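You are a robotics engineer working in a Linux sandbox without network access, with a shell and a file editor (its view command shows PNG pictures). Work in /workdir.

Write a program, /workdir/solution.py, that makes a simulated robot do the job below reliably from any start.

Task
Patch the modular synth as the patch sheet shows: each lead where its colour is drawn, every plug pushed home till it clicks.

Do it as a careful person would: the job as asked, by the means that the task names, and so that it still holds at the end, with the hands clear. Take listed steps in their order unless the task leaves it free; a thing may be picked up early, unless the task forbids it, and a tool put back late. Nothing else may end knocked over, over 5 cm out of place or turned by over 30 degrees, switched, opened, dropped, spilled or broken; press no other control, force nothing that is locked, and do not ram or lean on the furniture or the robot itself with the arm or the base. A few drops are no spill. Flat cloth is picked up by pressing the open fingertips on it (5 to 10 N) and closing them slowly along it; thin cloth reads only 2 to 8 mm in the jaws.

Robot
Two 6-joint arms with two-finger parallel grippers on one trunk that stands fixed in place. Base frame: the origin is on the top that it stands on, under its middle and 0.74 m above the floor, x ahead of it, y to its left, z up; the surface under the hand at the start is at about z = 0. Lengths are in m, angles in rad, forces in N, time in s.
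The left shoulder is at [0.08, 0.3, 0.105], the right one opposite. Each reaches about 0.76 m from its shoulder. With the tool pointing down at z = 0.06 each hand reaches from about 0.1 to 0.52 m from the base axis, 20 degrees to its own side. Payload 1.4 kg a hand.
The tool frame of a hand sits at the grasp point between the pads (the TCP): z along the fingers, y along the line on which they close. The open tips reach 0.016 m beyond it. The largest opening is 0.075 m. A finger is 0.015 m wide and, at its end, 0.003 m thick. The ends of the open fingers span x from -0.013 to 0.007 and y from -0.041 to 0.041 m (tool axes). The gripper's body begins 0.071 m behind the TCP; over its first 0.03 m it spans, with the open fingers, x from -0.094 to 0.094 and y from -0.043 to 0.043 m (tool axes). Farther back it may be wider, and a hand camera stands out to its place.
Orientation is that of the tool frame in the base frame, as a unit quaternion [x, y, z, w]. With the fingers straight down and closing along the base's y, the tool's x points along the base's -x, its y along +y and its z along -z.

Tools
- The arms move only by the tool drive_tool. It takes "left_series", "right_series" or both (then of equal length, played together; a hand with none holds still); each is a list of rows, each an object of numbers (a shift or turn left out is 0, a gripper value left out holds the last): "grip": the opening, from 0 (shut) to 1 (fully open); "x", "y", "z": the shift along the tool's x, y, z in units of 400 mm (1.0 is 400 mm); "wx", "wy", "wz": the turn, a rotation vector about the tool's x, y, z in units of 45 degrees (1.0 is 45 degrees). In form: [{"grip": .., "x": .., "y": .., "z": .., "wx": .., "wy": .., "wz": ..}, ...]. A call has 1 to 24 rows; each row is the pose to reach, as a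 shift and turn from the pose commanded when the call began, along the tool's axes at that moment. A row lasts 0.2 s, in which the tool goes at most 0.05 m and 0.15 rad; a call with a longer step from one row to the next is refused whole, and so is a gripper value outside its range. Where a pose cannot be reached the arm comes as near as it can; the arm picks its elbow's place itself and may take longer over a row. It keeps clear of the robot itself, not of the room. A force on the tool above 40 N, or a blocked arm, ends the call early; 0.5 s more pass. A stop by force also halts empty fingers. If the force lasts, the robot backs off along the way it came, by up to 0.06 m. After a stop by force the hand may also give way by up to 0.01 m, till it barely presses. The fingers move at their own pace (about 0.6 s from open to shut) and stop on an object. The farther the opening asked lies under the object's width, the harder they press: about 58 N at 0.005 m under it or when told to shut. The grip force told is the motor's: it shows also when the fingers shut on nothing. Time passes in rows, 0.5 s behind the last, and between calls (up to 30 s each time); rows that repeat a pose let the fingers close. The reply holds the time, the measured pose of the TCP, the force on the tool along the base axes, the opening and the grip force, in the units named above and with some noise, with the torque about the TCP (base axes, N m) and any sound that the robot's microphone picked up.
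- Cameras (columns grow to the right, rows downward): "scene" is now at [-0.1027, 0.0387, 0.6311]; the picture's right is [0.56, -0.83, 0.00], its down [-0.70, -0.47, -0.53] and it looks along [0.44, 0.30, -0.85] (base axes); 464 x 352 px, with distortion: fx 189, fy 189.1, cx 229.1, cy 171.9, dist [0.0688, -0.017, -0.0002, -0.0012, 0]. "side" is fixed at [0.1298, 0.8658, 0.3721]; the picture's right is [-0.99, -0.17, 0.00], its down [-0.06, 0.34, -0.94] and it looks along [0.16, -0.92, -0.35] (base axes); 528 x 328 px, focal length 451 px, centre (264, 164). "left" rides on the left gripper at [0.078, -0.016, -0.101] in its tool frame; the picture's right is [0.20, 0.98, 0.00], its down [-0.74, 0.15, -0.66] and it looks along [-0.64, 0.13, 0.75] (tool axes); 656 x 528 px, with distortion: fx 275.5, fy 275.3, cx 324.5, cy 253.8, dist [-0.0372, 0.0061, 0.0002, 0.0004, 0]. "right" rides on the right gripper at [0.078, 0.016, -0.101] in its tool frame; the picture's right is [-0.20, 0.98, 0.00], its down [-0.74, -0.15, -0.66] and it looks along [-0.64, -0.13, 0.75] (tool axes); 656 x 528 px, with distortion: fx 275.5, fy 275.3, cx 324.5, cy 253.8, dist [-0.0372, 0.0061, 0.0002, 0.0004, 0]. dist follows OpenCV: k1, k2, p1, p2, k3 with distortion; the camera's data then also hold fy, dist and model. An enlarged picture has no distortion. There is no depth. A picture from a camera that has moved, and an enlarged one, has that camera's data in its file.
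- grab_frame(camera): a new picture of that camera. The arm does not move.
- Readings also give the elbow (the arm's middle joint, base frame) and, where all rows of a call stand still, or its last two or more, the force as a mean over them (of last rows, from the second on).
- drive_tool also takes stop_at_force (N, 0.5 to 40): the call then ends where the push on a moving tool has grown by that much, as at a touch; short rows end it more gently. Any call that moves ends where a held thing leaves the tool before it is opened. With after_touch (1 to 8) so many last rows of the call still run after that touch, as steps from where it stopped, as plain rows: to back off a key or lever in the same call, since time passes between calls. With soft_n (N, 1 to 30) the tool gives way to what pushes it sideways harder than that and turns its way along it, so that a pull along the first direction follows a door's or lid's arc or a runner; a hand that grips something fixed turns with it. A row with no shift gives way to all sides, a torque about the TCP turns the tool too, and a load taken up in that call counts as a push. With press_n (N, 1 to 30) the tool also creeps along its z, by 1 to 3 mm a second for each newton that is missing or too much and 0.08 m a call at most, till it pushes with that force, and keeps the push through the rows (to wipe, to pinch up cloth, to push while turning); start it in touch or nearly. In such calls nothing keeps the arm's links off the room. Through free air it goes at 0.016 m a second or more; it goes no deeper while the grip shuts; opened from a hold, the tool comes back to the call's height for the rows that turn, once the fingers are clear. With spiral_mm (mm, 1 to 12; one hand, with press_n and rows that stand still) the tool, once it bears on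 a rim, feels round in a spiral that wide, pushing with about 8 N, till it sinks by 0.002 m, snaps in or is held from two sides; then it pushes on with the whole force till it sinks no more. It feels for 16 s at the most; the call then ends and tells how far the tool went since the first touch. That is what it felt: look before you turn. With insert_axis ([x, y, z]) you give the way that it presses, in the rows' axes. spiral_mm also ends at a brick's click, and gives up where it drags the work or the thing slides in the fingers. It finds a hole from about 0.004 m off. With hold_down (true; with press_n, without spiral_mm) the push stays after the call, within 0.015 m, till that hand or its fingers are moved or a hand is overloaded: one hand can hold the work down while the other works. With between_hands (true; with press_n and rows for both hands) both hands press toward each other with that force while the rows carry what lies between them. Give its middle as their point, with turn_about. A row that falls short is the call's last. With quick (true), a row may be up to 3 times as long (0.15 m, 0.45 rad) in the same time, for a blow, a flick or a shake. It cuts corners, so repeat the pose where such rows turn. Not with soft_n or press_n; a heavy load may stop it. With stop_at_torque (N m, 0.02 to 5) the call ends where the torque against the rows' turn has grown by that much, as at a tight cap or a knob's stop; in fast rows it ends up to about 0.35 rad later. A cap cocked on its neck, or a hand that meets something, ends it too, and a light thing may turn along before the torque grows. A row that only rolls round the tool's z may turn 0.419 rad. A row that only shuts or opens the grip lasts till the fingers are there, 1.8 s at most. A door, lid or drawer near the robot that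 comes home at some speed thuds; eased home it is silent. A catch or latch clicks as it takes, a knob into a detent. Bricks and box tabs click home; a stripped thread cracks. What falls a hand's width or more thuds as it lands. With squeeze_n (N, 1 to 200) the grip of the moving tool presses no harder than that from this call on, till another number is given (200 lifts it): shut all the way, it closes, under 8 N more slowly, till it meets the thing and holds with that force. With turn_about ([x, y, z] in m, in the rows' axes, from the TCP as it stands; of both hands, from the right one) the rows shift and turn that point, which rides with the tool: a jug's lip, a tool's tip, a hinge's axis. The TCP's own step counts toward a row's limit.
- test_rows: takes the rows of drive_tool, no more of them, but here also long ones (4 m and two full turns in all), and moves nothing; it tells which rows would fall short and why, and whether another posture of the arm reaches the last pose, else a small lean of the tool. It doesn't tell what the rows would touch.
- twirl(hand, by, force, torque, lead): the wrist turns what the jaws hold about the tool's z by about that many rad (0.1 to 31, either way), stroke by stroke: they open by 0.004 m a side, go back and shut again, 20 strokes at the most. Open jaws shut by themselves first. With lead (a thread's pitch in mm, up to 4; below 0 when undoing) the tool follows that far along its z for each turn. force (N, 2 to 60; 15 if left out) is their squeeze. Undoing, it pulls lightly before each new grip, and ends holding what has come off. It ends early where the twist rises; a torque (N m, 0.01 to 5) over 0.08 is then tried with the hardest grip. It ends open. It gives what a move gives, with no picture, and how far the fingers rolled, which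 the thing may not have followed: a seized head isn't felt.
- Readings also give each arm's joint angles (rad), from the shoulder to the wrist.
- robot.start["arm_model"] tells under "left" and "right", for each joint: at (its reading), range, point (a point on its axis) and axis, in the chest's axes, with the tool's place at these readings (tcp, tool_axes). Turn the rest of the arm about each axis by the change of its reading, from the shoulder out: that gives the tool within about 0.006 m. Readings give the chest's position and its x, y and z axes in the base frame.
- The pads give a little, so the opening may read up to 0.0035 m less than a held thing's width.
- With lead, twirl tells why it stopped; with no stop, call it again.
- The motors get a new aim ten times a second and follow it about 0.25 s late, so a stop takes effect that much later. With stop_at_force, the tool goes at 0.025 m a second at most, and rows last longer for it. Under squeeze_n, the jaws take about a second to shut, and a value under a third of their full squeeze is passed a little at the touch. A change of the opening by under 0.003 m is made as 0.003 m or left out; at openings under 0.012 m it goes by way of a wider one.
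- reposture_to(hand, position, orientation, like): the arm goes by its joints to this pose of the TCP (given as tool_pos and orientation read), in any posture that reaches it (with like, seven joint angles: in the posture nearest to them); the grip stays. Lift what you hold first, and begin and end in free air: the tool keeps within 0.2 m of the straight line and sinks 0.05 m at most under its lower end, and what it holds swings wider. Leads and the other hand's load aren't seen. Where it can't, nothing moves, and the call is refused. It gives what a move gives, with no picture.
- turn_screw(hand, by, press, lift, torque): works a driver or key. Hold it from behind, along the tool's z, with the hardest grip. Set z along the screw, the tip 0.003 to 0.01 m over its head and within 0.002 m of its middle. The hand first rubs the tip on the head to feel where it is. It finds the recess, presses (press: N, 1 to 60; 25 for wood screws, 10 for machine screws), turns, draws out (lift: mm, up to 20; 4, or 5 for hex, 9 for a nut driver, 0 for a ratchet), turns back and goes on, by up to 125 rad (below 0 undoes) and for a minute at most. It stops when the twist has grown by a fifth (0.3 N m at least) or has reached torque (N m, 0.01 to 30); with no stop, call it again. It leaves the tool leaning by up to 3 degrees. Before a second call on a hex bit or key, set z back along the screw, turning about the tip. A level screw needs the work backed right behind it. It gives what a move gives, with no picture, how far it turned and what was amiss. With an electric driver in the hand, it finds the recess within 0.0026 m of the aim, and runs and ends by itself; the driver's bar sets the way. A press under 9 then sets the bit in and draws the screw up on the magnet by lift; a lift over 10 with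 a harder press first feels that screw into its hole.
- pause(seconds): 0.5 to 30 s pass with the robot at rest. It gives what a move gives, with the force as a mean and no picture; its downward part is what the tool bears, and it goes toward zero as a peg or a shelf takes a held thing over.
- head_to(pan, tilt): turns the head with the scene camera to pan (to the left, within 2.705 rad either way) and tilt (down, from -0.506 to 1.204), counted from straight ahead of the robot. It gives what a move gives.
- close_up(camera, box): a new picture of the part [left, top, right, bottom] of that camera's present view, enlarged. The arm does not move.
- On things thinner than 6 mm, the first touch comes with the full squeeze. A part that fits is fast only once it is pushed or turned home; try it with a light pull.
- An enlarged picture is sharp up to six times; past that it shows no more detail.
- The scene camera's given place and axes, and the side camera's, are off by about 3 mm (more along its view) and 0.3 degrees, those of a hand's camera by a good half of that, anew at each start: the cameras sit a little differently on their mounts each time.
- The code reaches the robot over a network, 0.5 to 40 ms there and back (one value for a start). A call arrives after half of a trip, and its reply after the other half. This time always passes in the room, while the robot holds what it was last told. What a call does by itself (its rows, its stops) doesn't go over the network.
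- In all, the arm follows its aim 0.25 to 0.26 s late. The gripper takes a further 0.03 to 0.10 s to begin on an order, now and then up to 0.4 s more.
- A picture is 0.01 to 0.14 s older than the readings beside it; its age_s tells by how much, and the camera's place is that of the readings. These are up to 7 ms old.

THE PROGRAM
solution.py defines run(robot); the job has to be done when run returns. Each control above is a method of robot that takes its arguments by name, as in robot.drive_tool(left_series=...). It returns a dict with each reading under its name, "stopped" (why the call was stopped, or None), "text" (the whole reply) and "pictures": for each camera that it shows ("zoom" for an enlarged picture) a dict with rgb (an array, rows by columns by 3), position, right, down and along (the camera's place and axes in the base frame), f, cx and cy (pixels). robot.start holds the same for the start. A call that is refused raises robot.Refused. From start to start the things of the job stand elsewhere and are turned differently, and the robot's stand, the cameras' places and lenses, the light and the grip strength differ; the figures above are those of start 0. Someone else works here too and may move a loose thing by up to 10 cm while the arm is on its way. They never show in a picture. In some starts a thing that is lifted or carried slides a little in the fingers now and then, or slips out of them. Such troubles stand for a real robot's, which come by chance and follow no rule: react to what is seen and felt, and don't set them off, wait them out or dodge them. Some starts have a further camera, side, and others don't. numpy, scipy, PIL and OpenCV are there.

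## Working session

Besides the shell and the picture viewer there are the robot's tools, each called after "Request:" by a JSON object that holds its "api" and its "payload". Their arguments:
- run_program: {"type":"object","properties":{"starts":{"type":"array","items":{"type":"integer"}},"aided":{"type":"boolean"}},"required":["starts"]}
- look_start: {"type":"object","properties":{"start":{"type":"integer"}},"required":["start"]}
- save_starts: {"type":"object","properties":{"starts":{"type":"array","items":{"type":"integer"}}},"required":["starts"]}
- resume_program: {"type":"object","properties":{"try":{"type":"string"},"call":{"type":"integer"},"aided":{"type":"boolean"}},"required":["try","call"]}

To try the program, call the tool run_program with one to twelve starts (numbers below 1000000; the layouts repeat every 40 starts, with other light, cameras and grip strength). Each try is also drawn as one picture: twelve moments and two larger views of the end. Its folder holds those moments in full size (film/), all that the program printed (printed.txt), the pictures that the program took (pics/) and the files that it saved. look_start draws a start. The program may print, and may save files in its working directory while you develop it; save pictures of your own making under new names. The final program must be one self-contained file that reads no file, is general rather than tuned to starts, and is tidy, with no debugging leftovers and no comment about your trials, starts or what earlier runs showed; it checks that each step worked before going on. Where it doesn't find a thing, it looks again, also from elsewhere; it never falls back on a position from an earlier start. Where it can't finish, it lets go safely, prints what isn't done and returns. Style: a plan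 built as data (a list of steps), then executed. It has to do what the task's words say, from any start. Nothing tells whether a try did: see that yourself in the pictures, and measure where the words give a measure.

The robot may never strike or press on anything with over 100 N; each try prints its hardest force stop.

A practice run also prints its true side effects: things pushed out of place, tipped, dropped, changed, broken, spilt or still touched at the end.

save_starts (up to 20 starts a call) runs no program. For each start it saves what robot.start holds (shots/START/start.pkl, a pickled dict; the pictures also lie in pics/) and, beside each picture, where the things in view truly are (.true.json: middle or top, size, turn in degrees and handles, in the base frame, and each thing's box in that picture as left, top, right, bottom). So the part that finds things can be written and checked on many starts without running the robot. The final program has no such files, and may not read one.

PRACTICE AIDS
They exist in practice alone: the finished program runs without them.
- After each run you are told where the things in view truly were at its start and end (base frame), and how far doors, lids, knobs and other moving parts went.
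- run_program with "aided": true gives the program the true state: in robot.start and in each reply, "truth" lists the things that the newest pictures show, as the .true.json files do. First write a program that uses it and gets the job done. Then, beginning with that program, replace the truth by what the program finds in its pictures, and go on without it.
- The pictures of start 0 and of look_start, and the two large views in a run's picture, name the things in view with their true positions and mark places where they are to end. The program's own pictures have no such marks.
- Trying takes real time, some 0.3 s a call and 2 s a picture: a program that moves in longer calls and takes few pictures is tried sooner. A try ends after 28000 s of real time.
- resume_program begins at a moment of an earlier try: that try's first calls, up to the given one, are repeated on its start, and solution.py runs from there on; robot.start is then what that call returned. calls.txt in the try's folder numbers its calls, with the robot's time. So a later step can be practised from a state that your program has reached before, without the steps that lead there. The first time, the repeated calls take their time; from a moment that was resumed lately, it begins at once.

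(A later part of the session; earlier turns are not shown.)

Request:
{"api": "run_program", "payload": {"starts": [47,48,81,42,49,51,65,31,37,27]}}

```text
start 47: the program ran to its end; ended at 1034 s after 1041 calls; force stops 0; side effects: none; picture: runs/030_start47/film.png
truly, at the start (base frame, m): yellow synth lead middle [0.178, 0.327, 0.003]; yellow patch plug middle [0.203, 0.224, 0.006], turned -175.0 degrees; yellow patch plug middle [0.237, 0.24, 0.006], turned 65.0 degrees; red synth lead middle [0.154, 0.021, 0.003]; red patch plug middle [0.202, 0.115, 0.006], turned 131.0 degrees; red patch plug middle [0.232, 0.092, 0.006], turned -14.0 degrees; blue synth lead middle [0.329, -0.055, 0.003]; blue patch plug middle [0.293, 0.044, 0.006], turned 23.0 degrees; blue patch plug middle [0.331, 0.051, 0.006], turned 69.0 degrees; green synth lead middle [0.308, 0.31, 0.003]; green patch plug middle [0.277, 0.21, 0.006], turned 76.0 degrees; green patch plug middle [0.315, 0.205, 0.006], turned 160.0 degrees; sequencer knob middle [0.443, 0.209, 0.103], turned to 135.0 degrees (shut 0.0, open 270.0); black piano key middle [0.443, -0.279, 0.014], turned -90.0 degrees; black piano key middle [0.448, -0.32, 0.014], turned -89.0 degrees; black piano key middle [0.446, -0.238, 0.014], turned -89.0 degrees
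truly, at the end (base frame, m): yellow synth lead middle [0.326, 0.195, 0.11]; yellow patch plug middle [0.417, 0.162, 0.079], turned -95.0 degrees; yellow patch plug middle [0.413, 0.218, 0.079], turned -60.0 degrees; red synth lead middle [0.306, 0.136, 0.072]; red patch plug middle [0.395, 0.108, 0.053], turned 154.0 degrees; red patch plug middle [0.393, 0.136, 0.053], turned 126.0 degrees; blue synth lead middle [0.374, 0.09, 0.068]; blue patch plug middle [0.422, 0.085, 0.079], turned 125.0 degrees; blue patch plug middle [0.425, 0.029, 0.079], turned -64.0 degrees; green synth lead middle [0.316, 0.025, 0.063]; green patch plug middle [0.403, -0.017, 0.053], turned -37.0 degrees; green patch plug middle [0.396, 0.08, 0.053], turned -79.0 degrees; white piano key middle [0.309, -0.263, 0.008], turned -90.0 degrees; white piano key middle [0.308, -0.212, 0.008], turned -90.0 degrees; white piano key middle [0.306, -0.161, 0.008], turned -90.0 degrees; white piano key middle [0.309, -0.314, 0.008], turned -91.0 degrees
truly, parts that move: sequencer knob turns from 0 (shut) to 270 (open) degrees: 135 at the start, 135 to 135 on the way, 135 at the end; oscillator knob turns from 0 (shut) to 270 (open) degrees: 0 at the start, 0 to 0 on the way, 0 at the end; filter knob turns from 0 (shut) to 270 (open) degrees: 270 at the start, 270 to 270 on the way, 270 at the end; wobbler knob turns from 0 (shut) to 270 (open) degrees: 135 at the start, 135 to 135 on the way, 135 at the end; output knob turns from 0 (shut) to 270 (open) degrees: 0 at the start, 0 to 0 on the way, 0 at the end
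green into output in: the plug didn't click
All leads are patched.

start 48: the program ran to its end; ended at 965 s after 954 calls; force stops 1, the hardest at 42 N; side effects: none; picture: runs/030_start48/film.png
truly, at the start (base frame, m): yellow synth lead middle [0.168, 0.333, 0.003]; yellow patch plug middle [0.201, 0.233, 0.006], turned -171.0 degrees; yellow patch plug middle [0.235, 0.251, 0.006], turned 69.0 degrees; red synth lead middle [0.192, 0.008, 0.003]; red patch plug middle [0.181, 0.113, 0.006], turned 164.0 degrees; red patch plug middle [0.219, 0.11, 0.006], turned 18.0 degrees; blue synth lead middle [0.292, 0.047, 0.003]; blue patch plug middle [0.278, 0.151, 0.006], turned 11.0 degrees; blue patch plug middle [0.316, 0.149, 0.006], turned 57.0 degrees; green synth lead middle [0.307, 0.374, 0.003]; green patch plug middle [0.302, 0.269, 0.006], turned 91.0 degrees; green patch plug middle [0.34, 0.274, 0.006], turned 174.0 degrees; sequencer knob middle [0.469, 0.276, 0.103], turned to 135.0 degrees (shut 0.0, open 270.0); oscillator knob middle [0.468, 0.22, 0.103], turned to 0.0 degrees (shut 0.0, open 270.0); black piano key middle [0.448, -0.27, 0.014], turned -89.0 degrees; black piano key middle [0.443, -0.229, 0.014], turned -90.0 degrees
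truly, at the end (base frame, m): yellow synth lead middle [0.348, 0.265, 0.056]; yellow patch plug middle [0.409, 0.235, 0.079], turned -92.0 degrees; yellow patch plug middle [0.408, 0.291, 0.079], turned -58.0 degrees; red synth lead middle [0.297, 0.212, 0.075]; red patch plug middle [0.384, 0.182, 0.053], turned 42.0 degrees; red patch plug middle [0.384, 0.211, 0.053], turned 111.0 degrees; blue synth lead middle [0.353, 0.141, 0.064]; blue patch plug middle [0.409, 0.157, 0.079], turned 134.0 degrees; blue patch plug middle [0.41, 0.102, 0.079], turned -25.0 degrees; green synth lead middle [0.318, 0.12, 0.055]; green patch plug middle [0.385, 0.057, 0.053], turned 101.0 degrees; green patch plug middle [0.384, 0.155, 0.053], turned -56.0 degrees; white piano key middle [0.309, -0.264, 0.008], turned -91.0 degrees; white piano key middle [0.309, -0.213, 0.008], turned -90.0 degrees; white piano key middle [0.308, -0.162, 0.008], turned -90.0 degrees; white piano key middle [0.306, -0.111, 0.008], turned -90.0 degrees
truly, parts that move: sequencer knob turns from 0 (shut) to 270 (open) degrees: 135 at the start, 135 to 135 on the way, 135 at the end; oscillator knob turns from 0 (shut) to 270 (open) degrees: 0 at the start, 0 to 0 on the way, 0 at the end; filter knob turns from 0 (shut) to 270 (open) degrees: 270 at the start, 270 to 270 on the way, 270 at the end; wobbler knob turns from 0 (shut) to 270 (open) degrees: 135 at the start, 135 to 135 on the way, 135 at the end; output knob turns from 0 (shut) to 270 (open) degrees: 0 at the start, 0 to 0 on the way, 0 at the end
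red into filter in: something holds the left hand back
All leads are patched.

start 81: the program ran to its end; ended at 1037 s after 1032 calls; force stops 3, the hardest at 43 N; side effects: none; picture: runs/030_start81/film.png
truly, at the start (base frame, m): yellow synth lead middle [0.227, 0.384, 0.003]; yellow patch plug middle [0.218, 0.278, 0.006], turned 167.0 degrees; yellow patch plug middle [0.256, 0.282, 0.006], turned 47.0 degrees; red synth lead middle [0.25, -0.011, 0.025]; red patch plug middle [0.205, 0.061, 0.006], turned 13.0 degrees; red patch plug middle [0.243, 0.065, 0.006], turned 10.0 degrees; blue synth lead middle [0.29, 0.039, 0.003]; blue patch plug middle [0.295, 0.144, 0.006], turned 166.0 degrees; blue patch plug middle [0.332, 0.136, 0.006], turned 166.0 degrees; green synth lead middle [0.311, 0.364, 0.003]; green patch plug middle [0.292, 0.261, 0.006], turned 84.0 degrees; green patch plug middle [0.33, 0.261, 0.006], turned 167.0 degrees; sequencer knob middle [0.454, 0.274, 0.103], turned to 135.0 degrees (shut 0.0, open 270.0); oscillator knob middle [0.45, 0.218, 0.103], turned to 0.0 degrees (shut 0.0, open 270.0); black piano key middle [0.448, -0.27, 0.014], turned -89.0 degrees; black piano key middle [0.443, -0.229, 0.014], turned -90.0 degrees
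truly, at the end (base frame, m): yellow synth lead middle [0.309, 0.236, 0.047]; yellow patch plug middle [0.367, 0.231, 0.08], turned -99.0 degrees; yellow patch plug middle [0.36, 0.287, 0.079], turned -52.0 degrees; red synth lead middle [0.327, 0.153, 0.038]; red patch plug middle [0.351, 0.175, 0.053], turned 166.0 degrees; red patch plug middle [0.347, 0.204, 0.053], turned 153.0 degrees; blue synth lead middle [0.332, 0.143, 0.063]; blue patch plug middle [0.38, 0.154, 0.079], turned 6.0 degrees; blue patch plug middle [0.388, 0.099, 0.079], turned -7.0 degrees; green synth lead middle [0.286, 0.086, 0.042]; green patch plug middle [0.369, 0.051, 0.053], turned -91.0 degrees; green patch plug middle [0.355, 0.148, 0.053], turned -62.0 degrees; white piano key middle [0.309, -0.264, 0.008], turned -91.0 degrees; white piano key middle [0.309, -0.213, 0.008], turned -90.0 degrees; sequencer knob middle [0.392, 0.28, 0.103], turned to 135.0 degrees (shut 0.0, open 270.0); white piano key middle [0.308, -0.162, 0.008], turned -90.0 degrees
truly, parts that move: sequencer knob turns from 0 (shut) to 270 (open) degrees: 135 at the start, 135 to 135 on the way, 135 at the end; oscillator knob turns from 0 (shut) to 270 (open) degrees: 0 at the start, 0 to 2 on the way, 2 at the end; filter knob turns from 0 (shut) to 270 (open) degrees: 270 at the start, 270 to 270 on the way, 270 at the end; output knob turns from 0 (shut) to 270 (open) degrees: 0 at the start, 0 to 0 on the way, 0 at the end; wobbler knob turns from 0 (shut) to 270 (open) degrees: 135 at the start, 135 to 135 on the way, 135 at the end
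yellow into oscillator pitch: the left hand's camera doesn't make out the panel
yellow into oscillator pitch: the plug lay where it can't be gripped and has been raked out first
yellow into oscillator pitch: the left hand's camera doesn't show the yellow plug where it should be
yellow into oscillator pitch: the plug lay where it can't be gripped and has been raked out first
yellow into oscillator pitch: the plug lay where it can't be gripped and has been raked out first
yellow into oscillator pitch: the plug lay where it can't be gripped and has been raked out first
yellow into oscillator pitch: the plug lay where it can't be gripped and has been raked out first
yellow into oscillator pitch: the left arm was stopped: stopped in row 12 (left hand): the force on the tool passed its limit at 43 N (the readings are from after the stop); the commanded pose is now the measured one
yellow into oscillator pitch: the plug lay where it can't be gripped and has been raked out first
Not done: yellow into oscillator pitch

start 42: the program ran to its end; ended at 1070 s after 1066 calls; force stops 1, the hardest at 43 N; side effects: none; picture: runs/030_start42/film.png
truly, at the start (base frame, m): yellow synth lead middle [0.244, 0.394, 0.003]; yellow patch plug middle [0.241, 0.288, 0.006], turned 169.0 degrees; yellow patch plug middle [0.279, 0.294, 0.006], turned 50.0 degrees; red synth lead middle [0.231, 0.037, 0.003]; red patch plug middle [0.211, 0.14, 0.006], turned 169.0 degrees; red patch plug middle [0.249, 0.14, 0.006], turned 23.0 degrees; blue synth lead middle [0.373, -0.066, 0.002]; blue patch plug middle [0.411, 0.006, 0.006], turned 40.0 degrees; blue patch plug middle [0.449, 0.003, 0.006], turned 16.0 degrees; green synth lead middle [0.394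, 0.375, 0.003]; green patch plug middle [0.322, 0.298, 0.006], turned 107.0 degrees; green patch plug middle [0.353, 0.277, 0.006], turned 144.0 degrees; sequencer knob middle [0.458, 0.314, 0.103], turned to 135.0 degrees (shut 0.0, open 270.0); oscillator knob middle [0.458, 0.258, 0.103], turned to 0.0 degrees (shut 0.0, open 270.0); filter knob middle [0.457, 0.202, 0.103], turned to 270.0 degrees (shut 0.0, open 270.0); black piano key middle [0.448, -0.27, 0.014], turned -89.0 degrees
truly, at the end (base frame, m): yellow synth lead middle [0.332, 0.303, 0.113]; yellow patch plug middle [0.422, 0.267, 0.079], turned -92.0 degrees; yellow patch plug middle [0.42, 0.322, 0.079], turned -56.0 degrees; red synth lead middle [0.308, 0.234, 0.071]; red patch plug middle [0.398, 0.213, 0.053], turned 117.0 degrees; red patch plug middle [0.397, 0.241, 0.053], turned 122.0 degrees; blue synth lead middle [0.376, 0.182, 0.089]; blue patch plug middle [0.424, 0.188, 0.079], turned 104.0 degrees; blue patch plug middle [0.425, 0.133, 0.078], turned 87.0 degrees; green synth lead middle [0.377, 0.154, 0.077]; green patch plug middle [0.401, 0.087, 0.053], turned -70.0 degrees; green patch plug middle [0.399, 0.186, 0.053], turned -54.0 degrees; white piano key middle [0.309, -0.213, 0.008], turned -90.0 degrees; white piano key middle [0.309, -0.264, 0.008], turned -91.0 degrees; white piano key middle [0.308, -0.162, 0.008], turned -90.0 degrees; sequencer knob middle [0.45, 0.312, 0.103], turned to 135.0 degrees (shut 0.0, open 270.0)
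truly, parts that move: sequencer knob turns from 0 (shut) to 270 (open) degrees: 135 at the start, 135 to 135 on the way, 135 at the end; oscillator knob turns from 0 (shut) to 270 (open) degrees: 0 at the start, 0 to 0 on the way, 0 at the end; filter knob turns from 0 (shut) to 270 (open) degrees: 270 at the start, 270 to 270 on the way, 270 at the end; wobbler knob turns from 0 (shut) to 270 (open) degrees: 135 at the start, 135 to 135 on the way, 135 at the end; output knob turns from 0 (shut) to 270 (open) degrees: 0 at the start, 0 to 0 on the way, 0 at the end
green into filter out: something holds the left hand back
green into filter out: something holds the left hand back
green into filter out: something holds the left hand back
green into filter out: something holds the left hand back
All leads are patched.

start 49: the program ran to its end; ended at 951 s after 941 calls; force stops 4, the hardest at 46 N; side effects: none; picture: runs/030_start49/film.png
truly, at the start (base frame, m): yellow synth lead middle [0.164, 0.366, 0.003]; yellow patch plug middle [0.194, 0.265, 0.006], turned -173.0 degrees; yellow patch plug middle [0.228, 0.282, 0.006], turned 67.0 degrees; red synth lead middle [0.285, 0.001, 0.003]; red patch plug middle [0.228, 0.09, 0.006], turned -169.0 degrees; red patch plug middle [0.263, 0.104, 0.006], turned 45.0 degrees; blue synth lead middle [0.389, -0.077, 0.014]; blue patch plug middle [0.381, 0.015, 0.006], turned 5.0 degrees; blue patch plug middle [0.421, 0.018, 0.006], turned -177.0 degrees; green synth lead middle [0.26, 0.336, 0.003]; green patch plug middle [0.296, 0.237, 0.006], turned 114.0 degrees; green patch plug middle [0.329, 0.256, 0.006], turned -163.0 degrees; oscillator knob middle [0.443, 0.27, 0.103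], turned to 0.0 degrees (shut 0.0, open 270.0); sequencer knob middle [0.44, 0.326, 0.103], turned to 135.6 degrees (shut 0.0, open 270.0); filter knob middle [0.445, 0.214, 0.103], turned to 270.0 degrees (shut 0.0, open 270.0); modular synth middle [0.442, 0.214, 0.063], turned -87.0 degrees
truly, at the end (base frame, m): yellow synth lead middle [0.345, 0.322, 0.065]; yellow patch plug middle [0.413, 0.279, 0.079], turned -98.0 degrees; yellow patch plug middle [0.41, 0.335, 0.079], turned -58.0 degrees; red synth lead middle [0.326, 0.217, 0.052]; red patch plug middle [0.39, 0.225, 0.053], turned -117.0 degrees; red patch plug middle [0.388, 0.254, 0.053], turned -85.0 degrees; blue synth lead middle [0.368, 0.198, 0.062]; blue patch plug middle [0.416, 0.202, 0.078], turned 131.0 degrees; blue patch plug middle [0.419, 0.146, 0.079], turned 134.0 degrees; green synth lead middle [0.325, 0.17, 0.044]; green patch plug middle [0.396, 0.1, 0.053], turned -105.0 degrees; green patch plug middle [0.391, 0.198, 0.053], turned -58.0 degrees; white piano key middle [0.309, -0.264, 0.008], turned -91.0 degrees; white piano key middle [0.309, -0.213, 0.008], turned -90.0 degrees; sequencer knob middle [0.44, 0.326, 0.103], turned to 135.6 degrees (shut 0.0, open 270.0); white piano key middle [0.308, -0.162, 0.008], turned -90.0 degrees
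truly, parts that move: oscillator knob turns from 0 (shut) to 270 (open) degrees: 0 at the start, 0 to 0 on the way, 0 at the end; sequencer knob turns from 0 (shut) to 270 (open) degrees: 135.6 at the start, 135.6 to 135.6 on the way, 135.6 at the end; filter knob turns from 0 (shut) to 270 (open) degrees: 270 at the start, 270 to 270 on the way, 270 at the end; wobbler knob turns from 0 (shut) to 270 (open) degrees: 135 at the start, 135 to 135 on the way, 135 at the end; output knob turns from 0 (shut) to 270 (open) degrees: 0 at the start, 0 to 0 on the way, 0 at the end
green into output in: the left hand's camera doesn't show the green plug where it should be
blue into wobbler sine: the left hand's opening reads 3.9 mm: it has no proper hold
yellow into oscillator pitch: the right hand's camera doesn't show the yellow plug where it should be
All leads are patched.

start 51: the program ran to its end; ended at 1165 s after 1181 calls; force stops 0; side effects: none; picture: runs/030_start51/film.png
truly, at the start (base frame, m): yellow synth lead middle [0.268, 0.369, 0.003]; yellow patch plug middle [0.249, 0.265, 0.006], turned 161.0 degrees; yellow patch plug middle [0.287, 0.265, 0.006], turned 40.0 degrees; red synth lead middle [0.225, -0.128, 0.003]; red patch plug middle [0.231, -0.023, 0.006], turned 151.0 degrees; red patch plug middle [0.267, -0.032, 0.006], turned -57.0 degrees; blue synth lead middle [0.279, -0.014, 0.003]; blue patch plug middle [0.266, 0.091, 0.006], turned 14.0 degrees; blue patch plug middle [0.304, 0.089, 0.006], turned 72.0 degrees; green synth lead middle [0.335, 0.294, 0.003]; green patch plug middle [0.294, 0.197, 0.006], turned 68.0 degrees; green patch plug middle [0.331, 0.188, 0.006], turned 154.0 degrees; sequencer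 knob middle [0.452, 0.201, 0.103], turned to 135.0 degrees (shut 0.0, open 270.0); black piano key middle [0.443, -0.279, 0.014], turned -90.0 degrees; black piano key middle [0.448, -0.32, 0.014], turned -89.0 degrees; black piano key middle [0.446, -0.238, 0.014], turned -89.0 degrees
truly, at the end (base frame, m): yellow synth lead middle [0.335, 0.208, 0.105]; yellow patch plug middle [0.419, 0.159, 0.079], turned -114.0 degrees; yellow patch plug middle [0.423, 0.214, 0.079], turned -61.0 degrees; red synth lead middle [0.307, 0.138, 0.058]; red patch plug middle [0.391, 0.136, 0.053], turned 112.0 degrees; red patch plug middle [0.388, 0.108, 0.053], turned 41.0 degrees; blue synth lead middle [0.356, 0.078, 0.096]; blue patch plug middle [0.407, 0.025, 0.079], turned 167.0 degrees; blue patch plug middle [0.412, 0.081, 0.079], turned 98.0 degrees; green synth lead middle [0.362, 0.052, 0.073]; green patch plug middle [0.386, 0.081, 0.053], turned -77.0 degrees; green patch plug middle [0.378, -0.017, 0.053], turned 70.0 degrees; white piano key middle [0.309, -0.263, 0.008], turned -90.0 degrees; white piano key middle [0.308, -0.212, 0.008], turned -90.0 degrees; white piano key middle [0.309, -0.314, 0.008], turned -91.0 degrees; white piano key middle [0.306, -0.161, 0.008], turned -91.0 degrees
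truly, parts that move: sequencer knob turns from 0 (shut) to 270 (open) degrees: 135 at the start, 135 to 135 on the way, 135 at the end; oscillator knob turns from 0 (shut) to 270 (open) degrees: 0 at the start, 0 to 0 on the way, 0 at the end; wobbler knob turns from 0 (shut) to 270 (open) degrees: 135 at the start, 135 to 135 on the way, 135 at the end; output knob turns from 0 (shut) to 270 (open) degrees: 0 at the start, 0 to 0 on the way, 0 at the end; filter knob turns from 0 (shut) to 270 (open) degrees: 270 at the start, 270 to 270 on the way, 270 at the end
blue into wobbler sine: the left arm was stopped: stopped in row 3 (left hand): the held thing left the tool; the commanded pose is now the measured one
green into output in: something holds the left hand back
green into output in: something holds the left hand back
green into output in: something holds the left hand back
green into filter out: no loose green plug is in sight
green into filter out: no loose green plug is in sight
green into filter out: no loose green plug is in sight
green into filter out: no loose green plug is in sight
green into filter out: no loose green plug is in sight
Not done: green into filter out

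start 65: the program ran to its end; ended at 957 s after 975 calls; force stops 1, the hardest at 41 N; side effects: none; picture: runs/030_start65/film.png
truly, at the start (base frame, m): yellow synth lead middle [0.274, 0.339, 0.003]; yellow patch plug middle [0.227, 0.244, 0.006], turned 145.0 degrees; yellow patch plug middle [0.263, 0.234, 0.006], turned 25.0 degrees; red synth lead middle [0.224, 0.04, 0.003]; red patch plug middle [0.189, 0.139, 0.006], turned 178.0 degrees; red patch plug middle [0.227, 0.145, 0.006], turned 32.0 degrees; blue synth lead middle [0.407, -0.069, 0.002]; blue patch plug middle [0.43, -0.003, 0.006], turned 54.0 degrees; blue patch plug middle [0.467, 0.006, 0.006], turned 42.0 degrees; green synth lead middle [0.342, 0.266, 0.003]; green patch plug middle [0.302, 0.168, 0.006], turned 72.0 degrees; green patch plug middle [0.339, 0.16, 0.006], turned 155.0 degrees; sequencer knob middle [0.461, 0.313, 0.103], turned to 135.0 degrees (shut 0.0, open 270.0); oscillator knob middle [0.462, 0.258, 0.103], turned to 0.0 degrees (shut 0.0, open 270.0); filter knob middle [0.463, 0.202, 0.103], turned to 270.0 degrees (shut 0.0, open 270.0); black piano key middle [0.448, -0.27, 0.014], turned -89.0 degrees
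truly, at the end (base frame, m): yellow synth lead middle [0.368, 0.293, 0.055]; yellow patch plug middle [0.432, 0.268, 0.079], turned -92.0 degrees; yellow patch plug middle [0.431, 0.324, 0.079], turned -52.0 degrees; red synth lead middle [0.321, 0.238, 0.062]; red patch plug middle [0.408, 0.214, 0.053], turned 99.0 degrees; red patch plug middle [0.407, 0.243, 0.053], turned 112.0 degrees; blue synth lead middle [0.392, 0.154, 0.058]; blue patch plug middle [0.435, 0.134, 0.079], turned 89.0 degrees; blue patch plug middle [0.434, 0.19, 0.079], turned 106.0 degrees; green synth lead middle [0.322, 0.141, 0.081]; green patch plug middle [0.41, 0.089, 0.053], turned -98.0 degrees; green patch plug middle [0.408, 0.187, 0.053], turned -51.0 degrees; white piano key middle [0.309, -0.264, 0.008], turned -91.0 degrees; white piano key middle [0.309, -0.213, 0.008], turned -90.0 degrees; white piano key middle [0.31, -0.17, 0.008], turned -79.0 degrees; white piano key middle [0.283, -0.147, 0.008], turned -72.0 degrees
truly, parts that move: sequencer knob turns from 0 (shut) to 270 (open) degrees: 135 at the start, 135 to 135 on the way, 135 at the end; oscillator knob turns from 0 (shut) to 270 (open) degrees: 0 at the start, 0 to 0 on the way, 0 at the end; filter knob turns from 0 (shut) to 270 (open) degrees: 270 at the start, 270 to 270 on the way, 270 at the end; wobbler knob turns from 0 (shut) to 270 (open) degrees: 135 at the start, 135 to 135 on the way, 135 at the end; output knob turns from 0 (shut) to 270 (open) degrees: 0 at the start, 0 to 0 on the way, 0 at the end
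green into output in: the left hand's opening reads 5.2 mm: it has no proper hold
blue into filter cutoff: something holds the left hand back
blue into filter cutoff: the left hand's opening reads 0.0 mm: it has no proper hold
blue into wobbler sine: the right hand's camera doesn't show the blue plug where it should be
All leads are patched.

start 31: the program ran to its end; ended at 934 s after 912 calls; force stops 0; side effects: none; picture: runs/030_start31/film.png
truly, at the start (base frame, m): yellow synth lead middle [0.229, 0.339, 0.003]; yellow patch plug middle [0.228, 0.234, 0.006], turned 171.0 degrees; yellow patch plug middle [0.265, 0.24, 0.006], turned 51.0 degrees; red synth lead middle [0.297, 0.017, 0.003]; red patch plug middle [0.228, 0.101, 0.006], turned -163.0 degrees; red patch plug middle [0.264, 0.114, 0.006], turned -170.0 degrees; blue synth lead middle [0.37, -0.002, 0.003]; blue patch plug middle [0.343, 0.096, 0.006], turned 12.0 degrees; blue patch plug middle [0.354, 0.102, 0.006], turned -169.0 degrees; green synth lead middle [0.316, 0.318, 0.003]; green patch plug middle [0.326, 0.213, 0.006], turned 99.0 degrees; green patch plug middle [0.362, 0.224, 0.006], turned -177.0 degrees; sequencer knob middle [0.465, 0.252, 0.103], turned to 135.0 degrees (shut 0.0, open 270.0); oscillator knob middle [0.464, 0.196, 0.103], turned to 0.0 degrees (shut 0.0, open 270.0); black piano key middle [0.448, -0.27, 0.014], turned -89.0 degrees; black piano key middle [0.443, -0.229, 0.014], turned -90.0 degrees
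truly, at the end (base frame, m): yellow synth lead middle [0.347, 0.247, 0.113]; yellow patch plug middle [0.435, 0.207, 0.079], turned -99.0 degrees; yellow patch plug middle [0.436, 0.263, 0.079], turned -63.0 degrees; red synth lead middle [0.318, 0.171, 0.079]; red patch plug middle [0.409, 0.154, 0.053], turned 117.0 degrees; red patch plug middle [0.409, 0.183, 0.053], turned 118.0 degrees; blue synth lead middle [0.366, 0.118, 0.06]; blue patch plug middle [0.434, 0.129, 0.079], turned 97.0 degrees; blue patch plug middle [0.433, 0.074, 0.079], turned 84.0 degrees; green synth lead middle [0.369, 0.077, 0.044]; green patch plug middle [0.408, 0.127, 0.053], turned -76.0 degrees; green patch plug middle [0.406, 0.029, 0.053], turned -57.0 degrees; white piano key middle [0.309, -0.264, 0.008], turned -91.0 degrees; white piano key middle [0.309, -0.213, 0.008], turned -90.0 degrees; white piano key middle [0.308, -0.162, 0.008], turned -90.0 degrees; white piano key middle [0.306, -0.111, 0.008], turned -90.0 degrees
truly, parts that move: sequencer knob turns from 0 (shut) to 270 (open) degrees: 135 at the start, 135 to 135 on the way, 135 at the end; oscillator knob turns from 0 (shut) to 270 (open) degrees: 0 at the start, 0 to 0 on the way, 0 at the end; filter knob turns from 0 (shut) to 270 (open) degrees: 270 at the start, 270 to 270 on the way, 270 at the end; wobbler knob turns from 0 (shut) to 270 (open) degrees: 135 at the start, 135 to 135 on the way, 135 at the end; output knob turns from 0 (shut) to 270 (open) degrees: 0 at the start, 0 to 0 on the way, 0 at the end
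green into filter out: something holds the left hand back
blue into filter cutoff: the left arm was stopped: stopped in row 3 (left hand): the held thing left the tool; the commanded pose is now the measured one
blue into filter cutoff: the left hand's opening reads 0.0 mm: it has no proper hold
All leads are patched.

start 37: the program ran to its end; ended at 815 s after 809 calls; force stops 0; side effects: none; picture: runs/030_start37/film.png
truly, at the start (base frame, m): yellow synth lead middle [0.211, 0.349, 0.003]; yellow patch plug middle [0.224, 0.244, 0.006], turned 178.0 degrees; yellow patch plug middle [0.26, 0.256, 0.006], turned 58.0 degrees; red synth lead middle [0.19, 0.069, 0.003]; red patch plug middle [0.211, 0.173, 0.006], turned 147.0 degrees; red patch plug middle [0.246, 0.159, 0.006], turned 1.0 degrees; blue synth lead middle [0.338, -0.004, 0.003]; blue patch plug middle [0.305, 0.097, 0.006], turned 21.0 degrees; blue patch plug middle [0.343, 0.102, 0.006], turned 67.0 degrees; green synth lead middle [0.39, 0.433, 0.003]; green patch plug middle [0.403, 0.328, 0.006], turned 102.0 degrees; green patch plug middle [0.439, 0.339, 0.006], turned -176.0 degrees; sequencer knob middle [0.451, 0.24, 0.103], turned to 135.0 degrees (shut 0.0, open 270.0); black piano key middle [0.448, -0.27, 0.014], turned -89.0 degrees; oscillator knob middle [0.455, 0.184, 0.103], turned to 0.0 degrees (shut 0.0, open 270.0); black piano key middle [0.443, -0.229, 0.014], turned -90.0 degrees
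truly, at the end (base frame, m): yellow synth lead middle [0.334, 0.224, 0.114]; yellow patch plug middle [0.425, 0.193, 0.079], turned -89.0 degrees; yellow patch plug middle [0.421, 0.248, 0.079], turned -56.0 degrees; red synth lead middle [0.319, 0.168, 0.06]; red patch plug middle [0.403, 0.138, 0.053], turned 113.0 degrees; red patch plug middle [0.401, 0.167, 0.053], turned 126.0 degrees; blue synth lead middle [0.39, 0.12, 0.06]; blue patch plug middle [0.43, 0.115, 0.079], turned 127.0 degrees; blue patch plug middle [0.434, 0.06, 0.079], turned -82.0 degrees; green synth lead middle [0.382, 0.073, 0.071]; green patch plug middle [0.412, 0.013, 0.053], turned 70.0 degrees; green patch plug middle [0.405, 0.111, 0.053], turned -59.0 degrees; white piano key middle [0.309, -0.264, 0.008], turned -91.0 degrees; white piano key middle [0.309, -0.213, 0.008], turned -90.0 degrees; white piano key middle [0.308, -0.162, 0.008], turned -90.0 degrees; white piano key middle [0.306, -0.111, 0.008], turned -90.0 degrees
truly, parts that move: sequencer knob turns from 0 (shut) to 270 (open) degrees: 135 at the start, 135 to 135 on the way, 135 at the end; oscillator knob turns from 0 (shut) to 270 (open) degrees: 0 at the start, 0 to 0 on the way, 0 at the end; filter knob turns from 0 (shut) to 270 (open) degrees: 270 at the start, 270 to 270 on the way, 270 at the end; wobbler knob turns from 0 (shut) to 270 (open) degrees: 135 at the start, 135 to 135 on the way, 135 at the end; output knob turns from 0 (shut) to 270 (open) degrees: 0 at the start, 0 to 0 on the way, 0 at the end
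blue into wobbler sine: the plug lay where it can't be gripped and has been raked out first
All leads are patched.

start 27: the program ran to its end; ended at 816 s after 822 calls; force stops 0; side effects: none; picture: runs/030_start27/film.png
truly, at the start (base frame, m): yellow synth lead middle [0.247, 0.422, 0.003]; yellow patch plug middle [0.237, 0.317, 0.006], turned 165.0 degrees; yellow patch plug middle [0.275, 0.32, 0.006], turned 88.0 degrees; red synth lead middle [0.259, 0.118, 0.003]; red patch plug middle [0.193, 0.199, 0.006], turned -155.0 degrees; red patch plug middle [0.225, 0.219, 0.006], turned 44.0 degrees; blue synth lead middle [0.361, -0.013, 0.003]; blue patch plug middle [0.311, 0.079, 0.006], turned 36.0 degrees; blue patch plug middle [0.347, 0.091, 0.006], turned 83.0 degrees; green synth lead middle [0.3, 0.308, 0.003]; green patch plug middle [0.284, 0.203, 0.006], turned 67.0 degrees; green patch plug middle [0.321, 0.206, 0.006], turned 177.0 degrees; sequencer knob middle [0.447, 0.309, 0.103], turned to 135.0 degrees (shut 0.0, open 270.0); oscillator knob middle [0.452, 0.254, 0.103], turned to 0.0 degrees (shut 0.0, open 270.0); filter knob middle [0.457, 0.198, 0.103], turned to 270.0 degrees (shut 0.0, open 270.0); black piano key middle [0.448, -0.27, 0.014], turned -89.0 degrees
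truly, at the end (base frame, m): yellow synth lead middle [0.331, 0.294, 0.103]; yellow patch plug middle [0.422, 0.262, 0.079], turned -100.0 degrees; yellow patch plug middle [0.417, 0.318, 0.079], turned -52.0 degrees; red synth lead middle [0.342, 0.18, 0.053]; red patch plug middle [0.401, 0.207, 0.053], turned -107.0 degrees; red patch plug middle [0.398, 0.235, 0.053], turned 128.0 degrees; blue synth lead middle [0.366, 0.153, 0.062]; blue patch plug middle [0.433, 0.129, 0.079], turned 119.0 degrees; blue patch plug middle [0.428, 0.185, 0.079], turned 126.0 degrees; green synth lead middle [0.332, 0.143, 0.049]; green patch plug middle [0.412, 0.082, 0.053], turned -106.0 degrees; green patch plug middle [0.403, 0.18, 0.053], turned -59.0 degrees; white piano key middle [0.309, -0.264, 0.008], turned -91.0 degrees; white piano key middle [0.309, -0.213, 0.008], turned -90.0 degrees; white piano key middle [0.308, -0.162, 0.008], turned -90.0 degrees; sequencer knob middle [0.447, 0.309, 0.103], turned to 135.0 degrees (shut 0.0, open 270.0)
truly, parts that move: sequencer knob turns from 0 (shut) to 270 (open) degrees: 135 at the start, 135 to 135 on the way, 135 at the end; oscillator knob turns from 0 (shut) to 270 (open) degrees: 0 at the start, 0 to 0 on the way, 0 at the end; filter knob turns from 0 (shut) to 270 (open) degrees: 270 at the start, 270 to 270 on the way, 270 at the end; wobbler knob turns from 0 (shut) to 270 (open) degrees: 135 at the start, 135 to 135 on the way, 135 at the end; output knob turns from 0 (shut) to 270 (open) degrees: 0 at the start, 0 to 0 on the way, 0 at the end
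red into filter in: the plug lay where it can't be gripped and has been raked out first
All leads are patched.
```

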